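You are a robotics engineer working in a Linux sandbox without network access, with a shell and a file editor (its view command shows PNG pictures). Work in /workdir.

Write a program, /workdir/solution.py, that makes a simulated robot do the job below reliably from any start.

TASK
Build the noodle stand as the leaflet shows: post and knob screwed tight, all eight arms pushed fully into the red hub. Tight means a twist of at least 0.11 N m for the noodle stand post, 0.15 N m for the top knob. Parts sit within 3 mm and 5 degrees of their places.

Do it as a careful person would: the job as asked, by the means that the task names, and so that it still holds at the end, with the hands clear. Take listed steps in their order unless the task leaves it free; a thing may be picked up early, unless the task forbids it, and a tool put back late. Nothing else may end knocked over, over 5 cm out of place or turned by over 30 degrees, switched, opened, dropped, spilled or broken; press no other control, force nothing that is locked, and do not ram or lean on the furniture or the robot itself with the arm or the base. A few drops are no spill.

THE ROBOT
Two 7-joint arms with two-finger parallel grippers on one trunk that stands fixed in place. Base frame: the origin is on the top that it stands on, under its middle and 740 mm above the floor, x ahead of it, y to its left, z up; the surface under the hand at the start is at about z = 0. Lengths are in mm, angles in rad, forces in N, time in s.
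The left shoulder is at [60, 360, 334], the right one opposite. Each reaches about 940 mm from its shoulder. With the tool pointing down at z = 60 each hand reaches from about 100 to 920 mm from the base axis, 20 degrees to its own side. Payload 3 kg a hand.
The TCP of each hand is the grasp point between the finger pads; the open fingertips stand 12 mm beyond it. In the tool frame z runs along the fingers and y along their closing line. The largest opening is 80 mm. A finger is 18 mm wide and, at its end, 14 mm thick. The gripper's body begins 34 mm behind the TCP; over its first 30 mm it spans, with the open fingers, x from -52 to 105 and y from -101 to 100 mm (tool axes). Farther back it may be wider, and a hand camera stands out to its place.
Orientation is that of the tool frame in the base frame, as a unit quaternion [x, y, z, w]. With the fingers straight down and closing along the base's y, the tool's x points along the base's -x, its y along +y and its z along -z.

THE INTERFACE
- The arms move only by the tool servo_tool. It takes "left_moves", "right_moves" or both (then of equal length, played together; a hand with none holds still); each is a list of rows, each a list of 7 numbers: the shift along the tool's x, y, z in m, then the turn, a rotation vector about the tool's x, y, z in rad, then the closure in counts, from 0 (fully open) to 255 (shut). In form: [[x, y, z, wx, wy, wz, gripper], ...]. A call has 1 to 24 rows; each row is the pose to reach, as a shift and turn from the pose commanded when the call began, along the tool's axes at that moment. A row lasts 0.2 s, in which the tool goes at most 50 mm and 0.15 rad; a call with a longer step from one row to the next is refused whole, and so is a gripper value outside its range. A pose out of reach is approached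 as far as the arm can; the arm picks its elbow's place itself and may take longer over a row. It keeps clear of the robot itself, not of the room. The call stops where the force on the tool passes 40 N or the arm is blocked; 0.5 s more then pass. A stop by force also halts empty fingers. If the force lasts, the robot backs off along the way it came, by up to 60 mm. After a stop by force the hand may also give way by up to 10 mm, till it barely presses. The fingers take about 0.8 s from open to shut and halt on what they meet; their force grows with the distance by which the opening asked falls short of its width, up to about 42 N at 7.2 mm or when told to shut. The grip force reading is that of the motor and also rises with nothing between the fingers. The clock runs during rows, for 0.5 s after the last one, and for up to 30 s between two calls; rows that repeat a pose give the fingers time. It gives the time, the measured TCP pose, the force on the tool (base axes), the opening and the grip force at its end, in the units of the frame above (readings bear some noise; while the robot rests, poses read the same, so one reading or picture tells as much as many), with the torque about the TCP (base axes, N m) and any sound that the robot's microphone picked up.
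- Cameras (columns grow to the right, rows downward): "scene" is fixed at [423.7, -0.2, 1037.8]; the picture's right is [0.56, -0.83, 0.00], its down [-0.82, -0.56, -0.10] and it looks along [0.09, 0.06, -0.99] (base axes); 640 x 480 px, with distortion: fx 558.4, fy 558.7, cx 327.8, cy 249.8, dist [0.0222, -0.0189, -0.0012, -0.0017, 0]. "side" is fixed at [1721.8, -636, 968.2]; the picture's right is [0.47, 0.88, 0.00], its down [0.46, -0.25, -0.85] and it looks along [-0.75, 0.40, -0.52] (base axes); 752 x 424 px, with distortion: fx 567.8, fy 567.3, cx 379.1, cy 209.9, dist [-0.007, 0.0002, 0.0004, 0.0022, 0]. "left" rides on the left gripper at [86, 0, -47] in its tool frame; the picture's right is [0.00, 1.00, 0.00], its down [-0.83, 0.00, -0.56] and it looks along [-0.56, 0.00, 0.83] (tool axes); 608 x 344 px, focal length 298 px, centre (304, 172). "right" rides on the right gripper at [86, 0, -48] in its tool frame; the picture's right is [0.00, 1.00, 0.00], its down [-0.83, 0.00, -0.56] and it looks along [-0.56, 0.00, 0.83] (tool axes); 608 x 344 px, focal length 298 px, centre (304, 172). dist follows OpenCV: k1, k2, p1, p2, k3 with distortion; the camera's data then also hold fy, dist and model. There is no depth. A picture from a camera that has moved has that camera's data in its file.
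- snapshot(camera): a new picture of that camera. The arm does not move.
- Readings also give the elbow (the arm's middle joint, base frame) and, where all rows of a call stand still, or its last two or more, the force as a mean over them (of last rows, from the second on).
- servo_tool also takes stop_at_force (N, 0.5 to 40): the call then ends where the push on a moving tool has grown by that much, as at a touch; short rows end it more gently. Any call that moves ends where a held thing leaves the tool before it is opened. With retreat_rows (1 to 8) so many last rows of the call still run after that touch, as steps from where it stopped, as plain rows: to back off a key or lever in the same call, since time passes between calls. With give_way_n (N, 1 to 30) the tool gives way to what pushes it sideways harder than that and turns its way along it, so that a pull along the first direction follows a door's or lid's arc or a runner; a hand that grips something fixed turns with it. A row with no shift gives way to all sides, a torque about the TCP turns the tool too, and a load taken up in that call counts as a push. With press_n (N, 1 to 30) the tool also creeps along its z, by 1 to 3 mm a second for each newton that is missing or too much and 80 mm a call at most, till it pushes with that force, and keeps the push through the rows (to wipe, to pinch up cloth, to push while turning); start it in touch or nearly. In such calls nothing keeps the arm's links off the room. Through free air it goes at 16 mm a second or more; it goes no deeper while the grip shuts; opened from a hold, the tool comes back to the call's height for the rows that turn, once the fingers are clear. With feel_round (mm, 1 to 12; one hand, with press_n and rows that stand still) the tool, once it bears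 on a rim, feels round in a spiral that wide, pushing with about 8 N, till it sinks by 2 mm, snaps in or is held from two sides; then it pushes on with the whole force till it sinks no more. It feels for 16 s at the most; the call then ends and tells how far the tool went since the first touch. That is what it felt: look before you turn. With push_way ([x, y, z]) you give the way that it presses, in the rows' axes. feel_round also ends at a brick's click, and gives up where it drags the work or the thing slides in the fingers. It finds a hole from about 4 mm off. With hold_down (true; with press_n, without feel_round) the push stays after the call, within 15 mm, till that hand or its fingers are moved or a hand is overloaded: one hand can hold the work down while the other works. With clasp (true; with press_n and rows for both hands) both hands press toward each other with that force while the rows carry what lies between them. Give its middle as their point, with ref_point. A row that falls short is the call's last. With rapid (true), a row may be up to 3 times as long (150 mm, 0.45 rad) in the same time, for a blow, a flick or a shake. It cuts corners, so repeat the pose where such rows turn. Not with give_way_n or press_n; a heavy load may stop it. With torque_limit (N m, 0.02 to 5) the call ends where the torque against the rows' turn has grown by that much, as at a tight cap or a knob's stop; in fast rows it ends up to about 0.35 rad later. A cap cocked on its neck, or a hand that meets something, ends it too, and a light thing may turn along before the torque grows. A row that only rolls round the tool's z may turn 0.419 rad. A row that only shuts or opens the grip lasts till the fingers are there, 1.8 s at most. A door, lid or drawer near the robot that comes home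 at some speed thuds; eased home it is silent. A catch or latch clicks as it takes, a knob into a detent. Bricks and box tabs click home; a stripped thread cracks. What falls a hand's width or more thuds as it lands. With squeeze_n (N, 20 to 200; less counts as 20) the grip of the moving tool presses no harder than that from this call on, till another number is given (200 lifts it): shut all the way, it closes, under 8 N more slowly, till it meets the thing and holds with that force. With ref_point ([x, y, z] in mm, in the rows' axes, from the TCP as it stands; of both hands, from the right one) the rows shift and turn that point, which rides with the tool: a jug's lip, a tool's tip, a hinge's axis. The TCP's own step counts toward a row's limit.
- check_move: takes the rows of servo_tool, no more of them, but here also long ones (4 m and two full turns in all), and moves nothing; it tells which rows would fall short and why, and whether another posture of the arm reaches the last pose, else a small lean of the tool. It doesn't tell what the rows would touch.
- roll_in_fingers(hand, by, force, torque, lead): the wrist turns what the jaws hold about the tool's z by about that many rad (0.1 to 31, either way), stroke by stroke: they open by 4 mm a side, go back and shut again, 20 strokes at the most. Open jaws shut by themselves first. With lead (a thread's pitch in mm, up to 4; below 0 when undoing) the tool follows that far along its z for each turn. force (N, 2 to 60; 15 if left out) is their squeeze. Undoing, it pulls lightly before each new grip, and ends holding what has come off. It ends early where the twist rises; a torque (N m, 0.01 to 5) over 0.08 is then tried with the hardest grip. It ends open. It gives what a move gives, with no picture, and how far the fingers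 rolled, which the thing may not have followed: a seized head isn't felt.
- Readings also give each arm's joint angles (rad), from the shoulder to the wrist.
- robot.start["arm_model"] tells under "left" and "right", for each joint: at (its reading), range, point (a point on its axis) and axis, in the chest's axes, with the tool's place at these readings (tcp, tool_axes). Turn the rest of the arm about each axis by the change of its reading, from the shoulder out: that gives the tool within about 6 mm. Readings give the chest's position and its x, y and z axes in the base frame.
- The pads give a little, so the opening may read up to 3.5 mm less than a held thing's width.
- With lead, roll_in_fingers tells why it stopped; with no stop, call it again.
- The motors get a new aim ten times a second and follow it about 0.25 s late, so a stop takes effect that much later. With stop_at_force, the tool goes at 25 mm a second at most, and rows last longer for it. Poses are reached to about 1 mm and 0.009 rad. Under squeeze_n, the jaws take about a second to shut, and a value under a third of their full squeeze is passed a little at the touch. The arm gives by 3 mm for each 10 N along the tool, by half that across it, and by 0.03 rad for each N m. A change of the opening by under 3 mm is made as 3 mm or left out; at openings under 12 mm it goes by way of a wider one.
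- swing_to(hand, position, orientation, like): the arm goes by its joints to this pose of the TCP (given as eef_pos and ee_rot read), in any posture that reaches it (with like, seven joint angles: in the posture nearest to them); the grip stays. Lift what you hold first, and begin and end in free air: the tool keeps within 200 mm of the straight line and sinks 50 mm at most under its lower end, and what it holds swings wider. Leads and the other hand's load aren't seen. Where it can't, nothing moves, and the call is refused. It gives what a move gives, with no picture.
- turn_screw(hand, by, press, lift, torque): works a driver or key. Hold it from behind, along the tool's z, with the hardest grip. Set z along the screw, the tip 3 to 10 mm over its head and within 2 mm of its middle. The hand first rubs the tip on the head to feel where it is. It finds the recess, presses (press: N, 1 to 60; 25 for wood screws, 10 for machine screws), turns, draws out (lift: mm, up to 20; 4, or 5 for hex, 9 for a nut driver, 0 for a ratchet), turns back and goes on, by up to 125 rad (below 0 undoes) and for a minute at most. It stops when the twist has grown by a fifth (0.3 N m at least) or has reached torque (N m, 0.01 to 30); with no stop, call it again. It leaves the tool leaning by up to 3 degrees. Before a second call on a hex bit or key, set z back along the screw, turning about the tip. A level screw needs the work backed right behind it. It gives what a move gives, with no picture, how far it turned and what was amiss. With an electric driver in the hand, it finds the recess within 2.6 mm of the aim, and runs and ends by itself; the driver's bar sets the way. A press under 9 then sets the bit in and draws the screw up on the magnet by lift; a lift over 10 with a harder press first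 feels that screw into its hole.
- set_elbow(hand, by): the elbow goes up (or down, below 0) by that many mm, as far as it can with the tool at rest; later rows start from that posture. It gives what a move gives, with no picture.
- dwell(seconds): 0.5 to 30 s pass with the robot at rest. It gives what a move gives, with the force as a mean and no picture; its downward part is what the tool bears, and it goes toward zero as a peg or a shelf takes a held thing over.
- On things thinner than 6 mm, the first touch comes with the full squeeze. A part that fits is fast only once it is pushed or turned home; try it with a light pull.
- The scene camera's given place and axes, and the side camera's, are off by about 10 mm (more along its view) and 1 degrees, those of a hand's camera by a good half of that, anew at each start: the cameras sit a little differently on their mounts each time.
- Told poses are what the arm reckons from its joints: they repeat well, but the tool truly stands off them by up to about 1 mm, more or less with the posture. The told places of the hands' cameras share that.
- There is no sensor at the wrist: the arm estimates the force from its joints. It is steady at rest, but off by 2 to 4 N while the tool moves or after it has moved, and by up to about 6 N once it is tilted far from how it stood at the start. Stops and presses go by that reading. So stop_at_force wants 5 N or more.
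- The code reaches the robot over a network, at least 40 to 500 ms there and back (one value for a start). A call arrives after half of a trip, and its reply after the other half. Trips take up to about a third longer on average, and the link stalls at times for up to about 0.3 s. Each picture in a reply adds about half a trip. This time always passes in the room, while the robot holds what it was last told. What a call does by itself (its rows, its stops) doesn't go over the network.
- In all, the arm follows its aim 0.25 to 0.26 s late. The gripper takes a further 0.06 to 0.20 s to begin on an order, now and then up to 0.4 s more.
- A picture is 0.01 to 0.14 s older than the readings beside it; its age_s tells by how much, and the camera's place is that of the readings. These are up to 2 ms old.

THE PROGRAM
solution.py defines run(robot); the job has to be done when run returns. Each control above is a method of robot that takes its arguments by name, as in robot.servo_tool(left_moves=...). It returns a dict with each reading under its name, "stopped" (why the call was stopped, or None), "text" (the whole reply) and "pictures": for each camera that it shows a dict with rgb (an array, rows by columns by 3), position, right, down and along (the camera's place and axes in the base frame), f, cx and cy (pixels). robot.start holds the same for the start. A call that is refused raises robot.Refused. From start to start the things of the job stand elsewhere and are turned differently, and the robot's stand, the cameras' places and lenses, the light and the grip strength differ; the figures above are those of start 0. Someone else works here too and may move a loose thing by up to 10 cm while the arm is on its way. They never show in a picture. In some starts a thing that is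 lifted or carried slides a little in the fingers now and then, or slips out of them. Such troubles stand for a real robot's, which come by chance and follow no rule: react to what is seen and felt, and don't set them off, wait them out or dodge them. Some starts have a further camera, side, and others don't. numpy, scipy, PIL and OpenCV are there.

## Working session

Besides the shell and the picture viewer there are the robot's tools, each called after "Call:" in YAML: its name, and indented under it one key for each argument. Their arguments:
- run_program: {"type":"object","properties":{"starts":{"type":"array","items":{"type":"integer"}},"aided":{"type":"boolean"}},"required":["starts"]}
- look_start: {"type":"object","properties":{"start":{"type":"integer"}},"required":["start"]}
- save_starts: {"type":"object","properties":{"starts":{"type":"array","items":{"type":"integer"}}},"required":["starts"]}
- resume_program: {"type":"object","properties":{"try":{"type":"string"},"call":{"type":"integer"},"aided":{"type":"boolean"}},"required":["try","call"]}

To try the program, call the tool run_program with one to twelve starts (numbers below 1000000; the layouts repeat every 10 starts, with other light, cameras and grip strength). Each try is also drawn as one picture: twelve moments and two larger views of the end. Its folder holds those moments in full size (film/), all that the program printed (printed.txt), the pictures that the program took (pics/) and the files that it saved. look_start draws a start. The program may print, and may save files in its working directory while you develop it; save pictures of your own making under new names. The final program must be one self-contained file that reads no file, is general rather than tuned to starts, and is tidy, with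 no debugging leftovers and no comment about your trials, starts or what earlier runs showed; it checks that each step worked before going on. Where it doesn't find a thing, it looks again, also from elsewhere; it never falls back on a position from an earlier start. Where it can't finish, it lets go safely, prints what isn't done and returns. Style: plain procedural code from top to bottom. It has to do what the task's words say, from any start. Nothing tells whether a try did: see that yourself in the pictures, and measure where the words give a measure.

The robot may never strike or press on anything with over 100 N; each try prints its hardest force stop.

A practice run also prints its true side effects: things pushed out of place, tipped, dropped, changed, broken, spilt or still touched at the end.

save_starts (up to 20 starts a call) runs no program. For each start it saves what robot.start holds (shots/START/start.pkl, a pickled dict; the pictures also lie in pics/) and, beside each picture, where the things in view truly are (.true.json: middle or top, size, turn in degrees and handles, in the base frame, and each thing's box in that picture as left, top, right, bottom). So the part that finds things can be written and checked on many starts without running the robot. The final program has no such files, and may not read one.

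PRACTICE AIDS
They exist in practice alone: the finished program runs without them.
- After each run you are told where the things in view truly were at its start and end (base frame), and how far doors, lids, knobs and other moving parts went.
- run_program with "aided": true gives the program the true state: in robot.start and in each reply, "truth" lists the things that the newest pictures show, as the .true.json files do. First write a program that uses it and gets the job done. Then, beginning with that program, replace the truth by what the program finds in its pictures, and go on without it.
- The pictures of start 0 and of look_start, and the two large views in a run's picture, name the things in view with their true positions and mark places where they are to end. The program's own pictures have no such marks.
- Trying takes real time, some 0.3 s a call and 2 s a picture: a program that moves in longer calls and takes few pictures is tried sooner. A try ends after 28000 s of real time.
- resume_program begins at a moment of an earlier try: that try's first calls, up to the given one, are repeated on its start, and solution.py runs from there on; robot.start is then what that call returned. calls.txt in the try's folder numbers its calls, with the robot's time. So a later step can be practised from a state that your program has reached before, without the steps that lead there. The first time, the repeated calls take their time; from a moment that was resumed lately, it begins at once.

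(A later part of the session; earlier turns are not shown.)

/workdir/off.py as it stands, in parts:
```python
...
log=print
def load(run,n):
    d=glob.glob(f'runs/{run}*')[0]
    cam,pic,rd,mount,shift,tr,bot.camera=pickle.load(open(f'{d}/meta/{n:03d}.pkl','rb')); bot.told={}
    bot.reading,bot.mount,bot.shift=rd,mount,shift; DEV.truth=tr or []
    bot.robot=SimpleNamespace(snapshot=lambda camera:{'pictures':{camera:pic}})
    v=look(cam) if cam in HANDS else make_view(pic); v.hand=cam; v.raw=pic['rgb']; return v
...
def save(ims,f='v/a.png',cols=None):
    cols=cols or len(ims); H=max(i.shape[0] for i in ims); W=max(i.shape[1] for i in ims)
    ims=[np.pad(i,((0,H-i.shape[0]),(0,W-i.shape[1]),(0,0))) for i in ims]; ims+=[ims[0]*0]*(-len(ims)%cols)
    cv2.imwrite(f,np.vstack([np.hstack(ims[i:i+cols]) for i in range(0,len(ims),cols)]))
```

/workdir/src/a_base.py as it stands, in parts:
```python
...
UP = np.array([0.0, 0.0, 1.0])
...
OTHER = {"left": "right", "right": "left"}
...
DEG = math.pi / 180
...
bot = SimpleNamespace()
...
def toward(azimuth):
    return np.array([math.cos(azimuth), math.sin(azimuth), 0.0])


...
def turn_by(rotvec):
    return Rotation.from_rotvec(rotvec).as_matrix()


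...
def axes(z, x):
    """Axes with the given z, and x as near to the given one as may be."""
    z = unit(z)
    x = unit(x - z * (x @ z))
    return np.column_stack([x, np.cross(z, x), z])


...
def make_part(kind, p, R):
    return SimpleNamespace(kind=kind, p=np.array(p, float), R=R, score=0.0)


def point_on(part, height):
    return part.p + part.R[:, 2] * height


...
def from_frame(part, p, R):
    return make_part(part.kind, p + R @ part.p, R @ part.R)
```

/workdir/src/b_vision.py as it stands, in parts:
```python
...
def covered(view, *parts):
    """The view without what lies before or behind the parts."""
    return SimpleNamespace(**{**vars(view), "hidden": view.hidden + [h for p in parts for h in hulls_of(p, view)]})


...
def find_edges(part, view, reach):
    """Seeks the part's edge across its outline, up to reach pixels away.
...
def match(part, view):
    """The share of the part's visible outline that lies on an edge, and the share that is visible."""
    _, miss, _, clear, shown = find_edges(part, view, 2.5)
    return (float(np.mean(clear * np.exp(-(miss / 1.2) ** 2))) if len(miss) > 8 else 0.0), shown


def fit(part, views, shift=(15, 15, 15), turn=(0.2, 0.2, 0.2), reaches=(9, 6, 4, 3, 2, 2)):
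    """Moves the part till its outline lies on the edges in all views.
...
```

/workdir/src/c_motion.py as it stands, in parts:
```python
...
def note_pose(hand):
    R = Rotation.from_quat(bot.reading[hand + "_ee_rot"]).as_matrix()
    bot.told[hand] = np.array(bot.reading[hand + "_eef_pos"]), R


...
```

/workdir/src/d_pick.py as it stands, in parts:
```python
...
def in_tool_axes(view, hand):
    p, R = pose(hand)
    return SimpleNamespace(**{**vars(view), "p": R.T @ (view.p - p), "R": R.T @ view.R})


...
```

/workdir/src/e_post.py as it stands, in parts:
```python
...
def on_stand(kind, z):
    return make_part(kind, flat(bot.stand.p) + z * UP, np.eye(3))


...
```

```bash
cd /workdir && cat off.py; python3 - <<'E'
import glob,re
for d in sorted(glob.glob('runs/03[5-9]*')+glob.glob('runs/04[0-2]*')):
    L=[l for l in open(d+'/log.txt') if l.startswith('@')]
    out=[]
    for i,l in enumerate(L):
        if ' side <' in l and i+1<len(L) and ' held ' in L[i+1]:
            out.append(re.findall(r's(\d\.\d\d)>',L[i+1])[-1][1:])
    print(d[5:],' '.join(out))
E
```

```text
"""offline helpers: from off import *"""
import glob,pickle,os,sys
os.chdir('/workdir')
for f in sorted(glob.glob('/workdir/src/[a-z]_*.py')): exec(open(f).read())
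_cwd=os.getcwd(); os.makedirs('/tmp/offl',exist_ok=True); os.chdir('/tmp/offl'); exec(open('/workdir/src/dev.py').read()); os.chdir(_cwd)
log=print
def load(run,n):
    d=glob.glob(f'runs/{run}*')[0]
    cam,pic,rd,mount,shift,tr,bot.camera=pickle.load(open(f'{d}/meta/{n:03d}.pkl','rb')); bot.told={}
    bot.reading,bot.mount,bot.shift=rd,mount,shift; DEV.truth=tr or []
    bot.robot=SimpleNamespace(snapshot=lambda camera:{'pictures':{camera:pic}})
    v=look(cam) if cam in HANDS else make_view(pic); v.hand=cam; v.raw=pic['rgb']; return v
def in_tool(v):
    p,R=pose(v.hand); return SimpleNamespace(**{**vars(v),'p':R.T@(v.p-p),'R':R.T@v.R})
def draw(v,parts,k=3,crop=None,img=None,reach=2.5):
    im=cv2.resize(np.ascontiguousarray(v.raw[...,::-1]) if img is None else np.clip(img*3+60,0,255).astype(np.uint8)[...,None].repeat(3,2),None,fx=k,fy=k,interpolation=cv2.INTER_CUBIC)
    for part in parts:
        pts,miss,sl,clear,_=find_edges(part,v,reach)
        for q,m,c in zip(project(v,pts),miss,clear):
            col=(0,255,0) if abs(m)<.6 and c>.5 else (0,255,255) if c>.5 else (255,0,0)
            cv2.circle(im,tuple(np.round((q+.5)*k-.5).astype(int).tolist()),1,col,-1)
    for h in v.hidden: cv2.polylines(im,[np.round((h[1]+.5)*k).astype(np.int32)],True,(255,0,255),1)
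    if crop: im=im[crop[1]*k:crop[3]*k,crop[0]*k:crop[2]*k]
    return im
def save(ims,f='v/a.png',cols=None):
    cols=cols or len(ims); H=max(i.shape[0] for i in ims); W=max(i.shape[1] for i in ims)
    ims=[np.pad(i,((0,H-i.shape[0]),(0,W-i.shape[1]),(0,0))) for i in ims]; ims+=[ims[0]*0]*(-len(ims)%cols)
    cv2.imwrite(f,np.vstack([np.hstack(ims[i:i+cols]) for i in range(0,len(ims),cols)]))
035_start1 .75 .83 .73 .76 .73 .82 .75 .79 .78 .82 .76 .80 .73 .81 .69 .76 .75 .82 .71 .79 .78 .81 .75 .84
035_start2 .66 .75 .76 .78 .73 .72 .69 .75 .73 .72 .71 .73 .67 .74 .70 .73
035_start5 .82 .81 .84 .82 .80 .82 .77 .77 .86 .86 .80 .81
035_start6 .84 .80 .82 .86 .83 .75 .88 .80 .84 .84 .85 .77 .83 .83 .81 .83 .85 .85 .87 .86
035_start7 .85 .86 .86 .81 .77 .76 .88 .91 .89 .92 .93 .91 .89 .88 .64 .68 .66 .66 .70 .71
035_start9 .84 .88 .87 .86 .76 .75 .87 .88 .86 .85 .88 .87 .88 .89 .87 .87 .87 .86 .88 .90 .90 .88 .91 .91
036_start5 
037_start11 .69 .80 .71 .72 .70 .74 .70 .70 .70 .66
037_start12 .80 .81 .76 .81 .80 .84 .80 .83 .96 .95 .93 .94 .96 .97 .94 .95
037_start17 .78 .76 .74 .75 .77 .78 .75 .80 .96 .97 .85 .80 .82 .78 .64 .60 .65 .64
037_start18 .79 .85 .74 .78 .77 .81 .79 .82 .81 .81 .83 .79 .83 .85 .84 .85
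038_start18 
039_start21 .59 .65 .58 .66 .53 .62 .54 .69 .54 .66 .59 .61 .54 .62 .57 .70
039_start23 .81 .80 .79 .82 .82 .83 .80 .80 .96 .96 .95 .95 .96 .95 .97 .97
039_start27 .63 .71 .60 .66 .70 .73 .63 .67 .89 .90 .91 .93 .92 .93 .93 .94
039_start29 .76 .72 .72 .72 .72 .68 .73 .67 .95 .97 .94 .95 .95 .96 .95 .96
040_start29 .96 .95 .95 .95 .96 .97 .95 .95 .96 .96
041_start29 .96 .96 .96 .96 .95 .97 .97 .97 .97 .97 .97 .96 .96 .97
042_start30 .44 .47 .38 .53 .59 .37 .52 .63 .41 .54 .43 .43 .59 .56 .47 .43 .49 .53 .45 .52
042_start31 .50 .59 .46 .55 .50 .55 .47 .57 .48 .54 .54 .59 .49 .56 .51 .56
042_start32 .80 .83 .77 .80 .83 .84 .79 .78 .85 .85 .76 .77 .89 .90 .81 .82
042_start33 .85 .86 .82 .81 .87 .89 .89 .85 .86 .84 .82 .80 .87 .86 .87 .87
042_start34 .71 .72 .79 .75 .83 .77 .78 .77 .83 .80 .72 .74 .92 .93 .90 .92 .92 .94 .92 .93
042_start9 .78 .79 .80 .76 .77 .74 .81 .77 .96 .94 .95 .93 .92 .92 .93 .94
```

```bash
cd /workdir && grep -n -A1 " side <" runs/042_start31/log.txt | grep held | cut -c1-200 | head -4; grep -n -A1 " side <" runs/042_start30/log.txt | grep held | cut -c1-200; cat > t13.py <<'E'
from off import *
import re
ims=[]
for run in ('042_start31','042_start30','039_start21'):
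    L=[l for l in open(f'runs/{run}/log.txt') if l.startswith('@') and ' side <' in l]
    for l in (L[1],L[-1]):
        n=int(l.split()[0][1:]); v=load(run,n)
        ims.append(cv2.resize(v.raw[100:250,100:500,::-1],None,fx=2,fy=2,interpolation=cv2.INTER_CUBIC))
save(ims,cols=2)
E
python3 t13.py
```

```text
412-@303 held <arm [-36.2, -0.5, -0.5] z[-1.0, 0.013, 0.007] s0.55> -> <arm [-36.4, -0.4, 0.7] z[-1.0, 0.007, 0.019] s0.50> TRUE [-36.    1.2   1.6] t90
416-@305 held <arm [-36.4, -0.4, 0.7] z[-1.0, 0.007, 0.019] s0.50> -> <arm [-36.4, -0.3, 0.8] z[-1.0, 0.003, 0.014] s0.59> TRUE [-35.8   1.6   0.7] t90
538-@379 held <arm [-35.6, -0.4, -1.0] z[-1.0, 0.012, 0.003] s0.67> -> <arm [-35.1, -0.3, -0.1] z[-1.0, 0.006, 0.017] s0.46> TRUE [-34.7   2.1   0.4] t90
542-@381 held <arm [-35.1, -0.3, -0.1] z[-1.0, 0.006, 0.017] s0.46> -> <arm [-35.1, -0.2, 0.1] z[-1.0, -0.001, 0.011] s0.55> TRUE [-34.    1.7   0.2] t90
407-@300 held <arm [-40.8, -0.0, 0.3] z[-1.0, -0.0, 0.002] s0.54> -> <arm [-37.4, -0.1, 1.0] z[-1.0, -0.0, 0.009] s0.44> TRUE [-38.2  -1.8   0.1] t89
411-@302 held <arm [-37.4, -0.1, 1.0] z[-1.0, -0.0, 0.009] s0.44> -> <arm [-36.4, -0.1, 0.8] z[-1.0, -0.0, 0.011] s0.47> TRUE [-38.1  -1.8  -0.6] t90
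535-@377 held <arm [-40.8, 0.0, -1.0] z[-1.0, -0.0, 0.01] s0.54> -> <arm [-37.1, -0.0, -3.3] z[-0.999, -0.002, 0.049] s0.38> TRUE [-38.1  -1.1  -1.7] t90
566-@397 held <arm [-40.8, 0.0, -1.0] z[-1.0, -0.0, 0.01] s0.54> -> <arm [-36.3, -0.1, -1.1] z[-1.0, -0.001, 0.017] s0.53> TRUE [-37.9  -0.5  -1.9] t90
570-@399 held <arm [-36.3, -0.1, -1.1] z[-1.0, -0.001, 0.017] s0.53> -> <arm [-35.9, -0.1, -0.3] z[-1.0, -0.001, 0.01] s0.59> TRUE [-38.2  -1.2  -2.2] t90
692-@473 held <arm [-39.7, 0.0, -0.5] z[-1.0, -0.002, 0.014] s0.47> -> <arm [-36.8, 0.0, -3.5] z[-0.998, -0.005, 0.058] s0.37> TRUE [-37.7  -1.9  -0.9] t90
723-@493 held <arm [-39.7, 0.0, -0.5] z[-1.0, -0.002, 0.014] s0.47> -> <arm [-36.1, -0.1, -0.4] z[-1.0, -0.002, 0.015] s0.52> TRUE [-38.2  -1.5  -1.4] t90
727-@495 held <arm [-36.1, -0.1, -0.4] z[-1.0, -0.002, 0.015] s0.52> -> <arm [-35.8, -0.1, 0.3] z[-1.0, -0.001, 0.009] s0.63> TRUE [-38.1  -1.6  -1.3] t90
869-@582 held <arm [-42.0, 0.0, -1.2] z[-1.0, 0.0, -0.007] s0.55> -> <arm [-38.2, -0.0, 0.2] z[-1.0, 0.001, 0.005] s0.41> TRUE [-39.2  -1.   -0.9] t89
873-@584 held <arm [-38.2, -0.0, 0.2] z[-1.0, 0.001, 0.005] s0.41> -> <arm [-37.4, 0.0, -0.2] z[-1.0, 0.002, 0.008] s0.54> TRUE [-38.9  -0.7  -1. ] t90
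977-@656 held <arm [-38.1, 0.3, 0.7] z[-1.0, -0.001, 0.007] s0.87> -> <arm [-35.6, 0.3, -2.2] z[-0.998, -0.001, 0.058] s0.43> TRUE [-36.5  -1.1   0.7] t90
981-@658 held <arm [-35.6, 0.3, -2.2] z[-0.998, -0.001, 0.058] s0.43> -> <arm [-35.0, 0.3, -2.4] z[-0.998, 0.003, 0.067] s0.43> TRUE [-37.4  -1.2   0.4] t94
1028-@691 held <arm [-35.6, -1.5, -2.6] z[-0.998, 0.001, 0.063] s0.41> -> <arm [-35.6, -1.6, 0.0] z[-1.0, 0.002, 0.029] s0.59> TRUE [-36.6  -1.4   0. ] t93
1032-@693 held <arm [-35.6, -1.6, 0.0] z[-1.0, 0.002, 0.029] s0.59> -> <arm [-35.0, -1.6, 1.8] z[-1.0, 0.002, 0.008] s0.56> TRUE [-37.3  -1.8   1.1] t91
1117-@752 held <arm [-38.0, 0.2, 0.6] z[-1.0, -0.004, 0.006] s0.87> -> <arm [-35.8, 0.2, -2.5] z[-0.998, -0.006, 0.067] s0.47> TRUE [-36.4  -1.2   1.4] t90
1121-@754 held <arm [-35.8, 0.2, -2.5] z[-0.998, -0.006, 0.067] s0.47> -> <arm [-34.8, 0.2, -2.9] z[-0.997, -0.006, 0.078] s0.43> TRUE [-37.1  -1.6   0.7] t94
1225-@826 held <arm [-37.8, 0.2, 0.2] z[-1.0, -0.002, 0.004] s0.84> -> <arm [-34.8, 0.2, 2.0] z[-1.0, -0.003, -0.005] s0.49> TRUE [-37.   -1.    0.9] t90
1229-@828 held <arm [-34.8, 0.2, 2.0] z[-1.0, -0.003, -0.005] s0.49> -> <arm [-34.5, 0.3, 1.1] z[-1.0, -0.002, 0.001] s0.53> TRUE [-36.5  -1.2   0.1] t90
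1331-@899 held <arm [-38.1, 0.3, -0.7] z[-1.0, -0.003, -0.008] s0.89> -> <arm [-34.8, 0.2, 1.8] z[-1.0, -0.0, 0.004] s0.45> TRUE [-36.2  -1.4   0.1] t90
1335-@901 held <arm [-34.8, 0.2, 1.8] z[-1.0, -0.0, 0.004] s0.45> -> <arm [-34.1, 0.3, 1.7] z[-1.0, 0.002, 0.002] s0.52> TRUE [-36.4  -1.3  -0.1] t90
```

View /workdir/v/a.png

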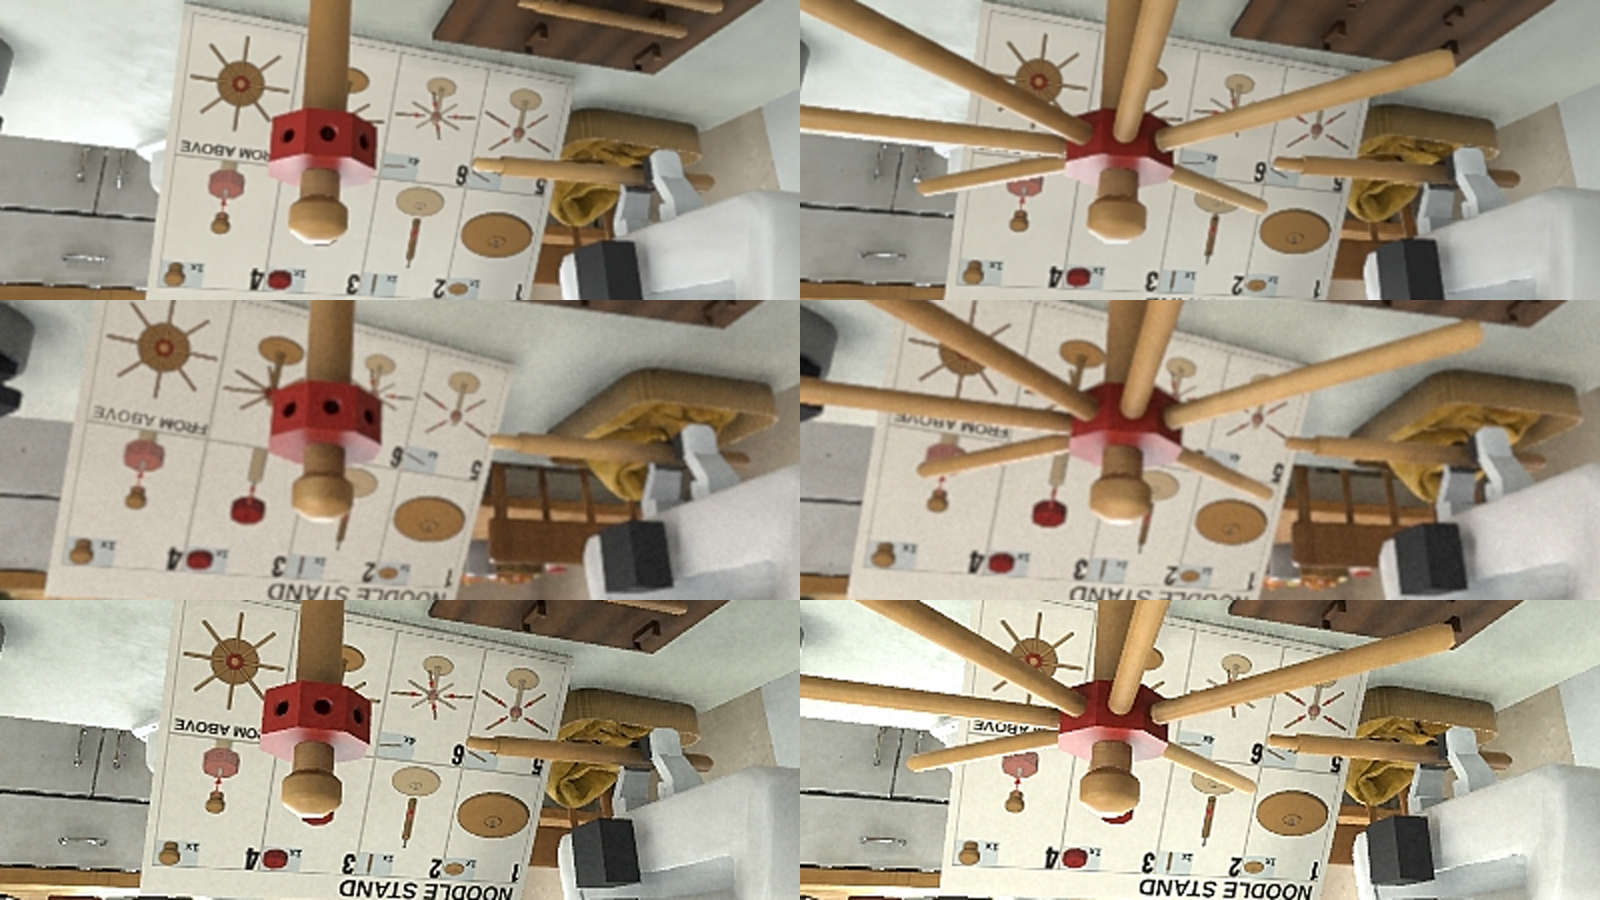

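```bash
cd /workdir && cat > t14.py <<'E'
from off import *
import re,ast
def parse(s):
    m=re.match(r'<(\w+) (\[.*?\]) z(\[.*?\])',s); return make_part(m[1],ast.literal_eval(m[2]),axes(np.array(ast.literal_eval(m[3])),UP))
for run in sys.argv[1:]:
    L=[l for l in open(f'runs/{run}/log.txt') if l.startswith('@')]
    print(run)
    for i,l in enumerate(L):
        if ' front ' in l:
            n=int(l.split()[0][1:]); h=L[i-1]; st=[x for x in L[i-3:i] if ' stand ' in x][-1]
            old=parse(h[h.index('<'):]); new=parse(h[h.index('-> <')+3:])
            v=load(run,n); hand=OTHER[v.hand]; note_pose(hand)
            m=re.search(r'<crown (\[.*?\])',st); bot.stand=make_part('crown',ast.literal_eval(m[1]),np.eye(3))
            vt=in_tool_axes(covered(v,on_stand('foot',0)),hand)
            res=[]
            for tip in (0,4,-4,8,-8,12,-12):
                g=from_frame(new,np.zeros(3),turn_by((0,tip*DEG,0)))
                s=fit(g,[vt],(1,3,0.3),(0.02,0.003,0.02),(5,3,2,2))
                pts,miss,sl,clear,shown=find_edges(s,vt,2.5)
                res.append(s.score)
            g=fit(new,[vt],(1,3,0.3),(0.02,0.2,0.02),(7,5,3,2,2))
            ent=[x for x in L[i:i+4] if 'entered' in x]
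            print(n,'s%.2f'%new.score,np.round(res,2),'free: dtip z %.1f s%.2f'%((point_on(g,84)-point_on(new,84))[2],g.score),len(pts),h[h.index('TRUE'):].strip() if 'TRUE' in h else '',ent[0].split()[-1] if ent else '')
E
python3 t14.py 039_start29 041_start29 042_start34 042_start30 042_start31 039_start21 042_start32
```

```text
039_start29
275 s0.00 [0.92 0.86 0.76 0.68 0.53 0.58 0.48] free: dtip z 1.8 s0.92 160 TRUE [-36.   -1.3   1.2] t90 19.186
336 s0.00 [0.91 0.85 0.73 0.67 0.52 0.57 0.47] free: dtip z 1.4 s0.91 158 TRUE [-35.5  -2.4   0. ] t90 18.491
397 s0.00 [0.95 0.9  0.78 0.7  0.56 0.61 0.49] free: dtip z 1.3 s0.95 160 TRUE [-35.2  -1.2   1.8] t90 19.393
458 s0.00 [0.93 0.86 0.77 0.66 0.56 0.57 0.47] free: dtip z 1.3 s0.93 157 TRUE [-35.4  -2.2  -0.3] t90 18.907
518 s0.00 [0.82 0.81 0.6  0.68 0.35 0.57 0.38] free: dtip z 3.0 s0.83 152 TRUE [-36.8  -0.4   0.6] t90 27.858
523 s0.00 [0.61 0.8  0.38 0.84 0.23 0.77 0.16] free: dtip z 15.1 s0.79 149 TRUE [-36.2   0.3   3.2] t86 27.382
528 s0.00 [0.6  0.81 0.39 0.86 0.25 0.79 0.19] free: dtip z 16.2 s0.80 150 TRUE [-36.6  -0.1   3.7] t85 26.372
533 s0.00 [0.45 0.65 0.33 0.82 0.23 0.88 0.16] free: dtip z 24.1 s0.74 149 TRUE [-36.1   0.    6.8] t81 19.228
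617 s0.00 [0.82 0.8  0.6  0.68 0.34 0.56 0.22] free: dtip z 2.4 s0.83 148 TRUE [-37.2   0.4   0.5] t90 19.406
679 s0.00 [0.78 0.82 0.53 0.7  0.34 0.6  0.24] free: dtip z 4.9 s0.80 150 TRUE [-36.2   0.2   0.1] t90 19.119
741 s0.00 [0.77 0.78 0.53 0.7  0.29 0.58 0.19] free: dtip z 4.2 s0.78 150 TRUE [-35.4  -0.4   0.1] t90 18.912
041_start29
042_start34
269 s0.00 [0.91 0.85 0.74 0.71 0.49 0.57 0.32] free: dtip z 1.1 s0.91 151 TRUE [-36.1   1.9   0.1] t90 18.594
330 s0.00 [0.75 0.9  0.53 0.89 0.45 0.8  0.38] free: dtip z 11.6 s0.86 149 TRUE [-35.8   1.4   7.2] t86 27.340
366 s0.00 [0.91 0.89 0.75 0.75 0.53 0.64 0.41] free: dtip z 1.9 s0.92 150 TRUE [-35.    1.8  10.8] t90 18.885
427 s0.00 [0.84 0.91 0.64 0.83 0.42 0.68 0.32] free: dtip z 6.9 s0.90 150 TRUE [-36.4   2.1   1.9] t87 28.020
463 s0.00 [0.91 0.87 0.76 0.75 0.52 0.62 0.31] free: dtip z 1.1 s0.91 149 TRUE [-35.3   2.2   2.4] t90 18.714
524 s0.00 [0.94 0.88 0.76 0.74 0.51 0.59 0.35] free: dtip z 1.8 s0.94 150 TRUE [-37.1   1.7   0.9] t90 19.228
584 s0.00 [0.95 0.87 0.66 0.64 0.4  0.5  0.41] free: dtip z 2.0 s0.96 129 TRUE [-36.1   0.8  -0.4] t90 18.873
645 s0.00 [0.93 0.87 0.62 0.65 0.35 0.52 0.42] free: dtip z 2.1 s0.94 128 TRUE [-36.9   0.2   0.5] t90 19.191
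706 s0.00 [0.94 0.85 0.64 0.64 0.39 0.53 0.42] free: dtip z 1.7 s0.95 128 TRUE [-38.    0.3   0.5] t90 19.210
767 s0.00 [0.91 0.88 0.58 0.66 0.33 0.51 0.32] free: dtip z 3.2 s0.93 130 TRUE [-36.9   0.1   0.9] t90 18.970
042_start30
310 s0.00 [0.88 0.78 0.76 0.61 0.52 0.44 0.37] free: dtip z 0.5 s0.89 134 TRUE [-38.2  -2.2  -0.4] t90 19.795
407 s0.00 [0.67 0.63 0.52 0.53 0.42 0.47 0.42] free: dtip z 2.5 s0.67 133 TRUE [-38.4  -2.   -2.3] t90 18.729
503 s0.00 [0.7  0.63 0.6  0.5  0.42 0.43 0.39] free: dtip z -0.0 s0.70 134 TRUE [-37.4  -1.4  -1.6] t90 18.665
592 s0.00 [0.91 0.77 0.81 0.57 0.53 0.4  0.35] free: dtip z -0.4 s0.90 134 TRUE [-38.6  -1.5  -0.9] t90 18.884
666 s0.00 [0.83 0.83 0.61 0.72 0.37 0.6  0.19] free: dtip z 2.8 s0.85 133 TRUE [-37.4  -1.5   0.9] t94 26.713
701 s0.00 [0.7  0.72 0.54 0.62 0.37 0.52 0.38] free: dtip z 3.0 s0.71 135 TRUE [-36.8  -1.4   1.2] t90 18.443
762 s0.00 [0.81 0.79 0.64 0.7  0.38 0.58 0.31] free: dtip z 2.6 s0.81 134 TRUE [-36.5  -1.3   0.7] t94 19.712
836 s0.00 [0.9  0.82 0.76 0.65 0.5  0.49 0.27] free: dtip z 1.4 s0.90 133 TRUE [-36.9  -1.    0.3] t90 18.957
909 s0.00 [0.92 0.8  0.81 0.6  0.55 0.44 0.32] free: dtip z -0.8 s0.92 132 TRUE [-36.2  -1.    0.3] t90 18.631
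042_start31
313 s0.00 [0.63 0.57 0.56 0.48 0.43 0.39 0.36] free: dtip z 0.0 s0.63 143 TRUE [-36.4   1.8   0.6] t90 18.879
389 s0.00 [0.79 0.78 0.67 0.69 0.55 0.57 0.45] free: dtip z 2.4 s0.79 143 TRUE [-34.6   1.7   0.3] t90 18.990
465 s0.00 [0.7  0.67 0.64 0.6  0.55 0.5  0.56] free: dtip z 0.8 s0.71 142 TRUE [-36.4   1.9   1.1] t90 18.698
553 s0.00 [0.79 0.75 0.71 0.64 0.58 0.53 0.43] free: dtip z 0.1 s0.79 142 TRUE [-36.6   1.9   1.4] t90 19.420
626 s0.00 [0.62 0.58 0.54 0.49 0.43 0.4  0.43] free: dtip z 0.3 s0.62 141 TRUE [-36.7   2.   -0.2] t90 19.272
687 s0.00 [0.86 0.81 0.76 0.69 0.57 0.57 0.39] free: dtip z -0.3 s0.86 141 TRUE [-35.9   1.7   0.4] t90 18.449
760 s0.00 [0.84 0.81 0.74 0.71 0.54 0.58 0.37] free: dtip z 0.8 s0.84 142 TRUE [-35.6   2.    1. ] t90 18.830
869 s0.00 [0.87 0.83 0.77 0.71 0.56 0.59 0.38] free: dtip z 0.7 s0.87 142 TRUE [-35.8   1.6   0.8] t90 18.479
039_start21
292 s0.00 [0.83 0.88 0.65 0.83 0.5  0.73 0.45] free: dtip z 5.3 s0.86 133 TRUE [-39.2  -1.   -1. ] t90 18.796
368 s0.00 [0.79 0.85 0.61 0.82 0.49 0.76 0.38] free: dtip z 5.4 s0.81 134 TRUE [-38.6  -1.3  -1.5] t90 19.540
445 s0.00 [0.82 0.88 0.69 0.84 0.49 0.76 0.39] free: dtip z 4.3 s0.85 133 TRUE [-37.2  -0.3  -0.8] t90 19.451
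533 s0.00 [0.84 0.88 0.69 0.83 0.52 0.73 0.44] free: dtip z 4.1 s0.86 133 TRUE [-38.5  -0.5  -0.3] t90 18.872
606 s0.00 [0.88 0.87 0.77 0.79 0.59 0.67 0.4 ] free: dtip z 1.3 s0.89 133 TRUE [-36.5  -0.7  -1.6] t90 18.861
667 s0.00 [0.86 0.88 0.71 0.83 0.49 0.72 0.41] free: dtip z 3.4 s0.87 135 TRUE [-37.   -0.8  -0.3] t90 18.647
740 s0.00 [0.85 0.87 0.68 0.83 0.49 0.75 0.35] free: dtip z 4.7 s0.87 133 TRUE [-37.4  -0.5   0.5] t90 18.451
849 s0.00 [0.83 0.86 0.66 0.83 0.43 0.76 0.36] free: dtip z 4.4 s0.84 131 TRUE [-35.7  -0.9  -0.8] t90 18.982
042_start32
526 s0.00 [0.87 0.82 0.79 0.67 0.57 0.55 0.46] free: dtip z 0.9 s0.88 156 TRUE [-36.2  -0.7   0.4] t89 19.852
587 s0.00 [0.93 0.87 0.81 0.73 0.6  0.61 0.49] free: dtip z 1.4 s0.94 155 TRUE [-37.3   0.    0.7] t90 19.596
648 s0.00 [0.88 0.79 0.79 0.64 0.59 0.55 0.46] free: dtip z 0.4 s0.88 159 TRUE [-36.8  -0.7   0.2] t90 18.705
709 s0.00 [0.89 0.85 0.78 0.71 0.59 0.58 0.48] free: dtip z 2.6 s0.90 158 TRUE [-35.7  -0.2   0.5] t90 18.725
769 s0.00 [0.69 0.76 0.49 0.68 0.37 0.57 0.35] free: dtip z 5.8 s0.73 188 TRUE [-35.1  -0.2   0.4] t90 18.972
831 s0.00 [0.72 0.78 0.5  0.69 0.38 0.59 0.35] free: dtip z 4.8 s0.75 194 TRUE [-36.    0.4   0.2] t90 18.225
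892 s0.00 [0.76 0.77 0.56 0.67 0.41 0.57 0.38] free: dtip z 3.4 s0.78 199 TRUE [-37.1  -0.4   1.1] t90 18.997
953 s0.00 [0.69 0.76 0.47 0.68 0.37 0.57 0.35] free: dtip z 5.2 s0.73 188 TRUE [-35.5  -0.5   1.4] t90 18.696
```

```bash
cd /workdir && python3 - <<'E'
import cv2,glob,numpy as np
ims=[cv2.resize(cv2.imread(glob.glob(f'shots/{n}/pics/*scene.png')[0]),(480,360),interpolation=cv2.INTER_AREA) for n in (0,1,2,4,7,9)]
cv2.imwrite('v/a.png',np.vstack([np.hstack(ims[:3]),np.hstack(ims[3:])]))
E
```

```text
(no output)
```

View /workdir/v/a.png

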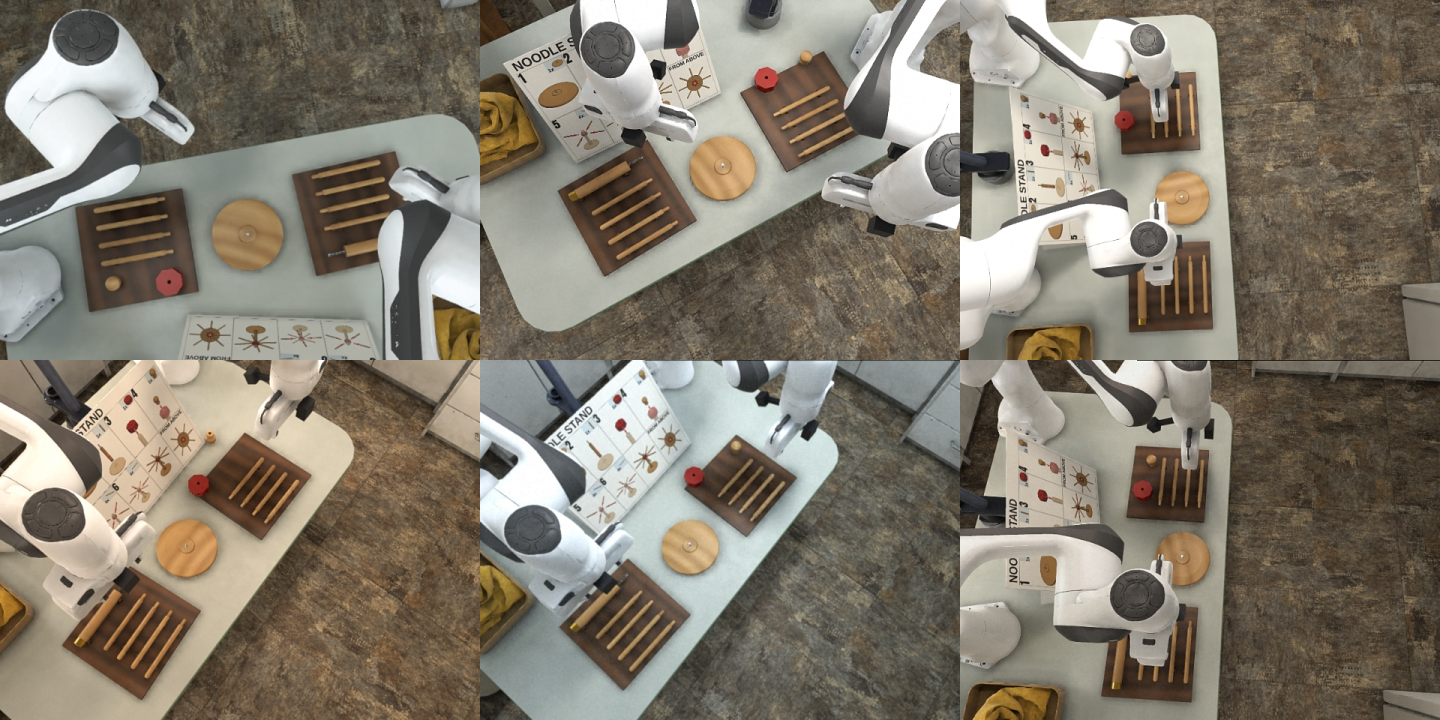

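```bash
cd /workdir && cat > t15.py <<'E'
from off import *
for d in sorted(glob.glob('runs/03[3579]*')+glob.glob('runs/042*')):
    if not os.path.exists(d+'/state_1.pkl'): continue
    st,_,_=pickle.load(open(d+'/state_1.pkl','rb'))
    out=[]
    for k,hs in st['hints'].items():
        out.append(k+':'+','.join('%d/%d'%((h.p-st['stand'].p)@toward(st['front']),(h.p-st['stand'].p)@toward(st['front']+90*DEG)) for h in hs if k!='arm' or (h.p-st['stand'].p)@toward(st['front'])<-120))
    print(d[5:],round(st['front']/DEG),len(st['hints']['arm']),*out)
E
python3 t15.py
```

```text
033_start0 46 8 post:-84/-304 hub:-72/203 knob:-50/335,-212/133 arm:
033_start4 2 8 post:-71/-282 hub:-81/167 knob:-148/317,-209/265,-315/82 arm:
033_start8 0 8 post:-132/-331 hub:-143/115 knob:93/282,-354/217,-332/114,-470/4 arm:
035_start1 47 8 post:-118/-283 hub:-148/216 knob:-150/341,-234/50,-221/-55 arm:
035_start2 -1 8 post:-132/-295 hub:-174/258 knob:-320/250,-163/408 arm:
035_start5 0 8 post:-128/-290 hub:-162/233 knob:-122/346,-283/246,-397/73 arm:
035_start6 -2 8 post:-60/-305 hub:-72/229 knob:-246/242,-65/324,-348/50 arm:
035_start7 -3 8 post:-79/-302,-4/255 hub:-138/173 knob:-106/339,-287/223,-266/117,-388/28 arm:
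035_start9 0 8 post:-90/-316 hub:-85/193 knob:-68/301,-287/221,-330/31 arm:
037_start11 46 8 post:-118/-283 hub:-146/213 knob:-147/335,-231/47 arm:
037_start12 -1 8 post:-133/-296 hub:-172/254 knob:-162/400,-321/241,-396/37 arm:
037_start17 -3 8 post:-81/-304 hub:-139/174 knob:-107/340,-288/217 arm:
037_start18 -2 8 post:-132/-334 hub:-143/114 knob:94/282,-346/214,-328/113,-456/-3 arm:
039_start21 46 8 post:-122/-292 hub:-152/221 knob:-155/346,-242/42,-348/-171 arm:
039_start23 0 8 post:-60/-285 hub:-43/200 knob:-61/292,-219/261,-348/74,-394/6 arm:
039_start27 -2 8 post:-76/-297 hub:-138/174 knob:-106/341,-285/228 arm:
039_start29 0 8 post:-149/-301 hub:-146/214 knob:-128/321,-344/232 arm:
042_start30 46 8 post:-148/-262 hub:-131/233 knob:-111/361,-281/170,-288/65,-441/-8 arm:
042_start31 47 8 post:-117/-285 hub:-150/219 knob:-152/343,-230/48,-326/-156 arm:
042_start32 -1 8 post:-133/-294 hub:-168/250 knob:-158/394,-325/242,-300/138,-419/41 arm:
042_start33 1 8 post:-59/-288 hub:-45/206 knob:-62/297,-219/265,-245/-479,-334/86 arm:
042_start34 2 8 post:-68/-284 hub:-83/170 knob:-153/325,-213/266,-197/158,-314/79 arm:
042_start9 0 8 post:-149/-298 hub:-143/210 knob:-127/319,-346/239,-389/48 arm:
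```

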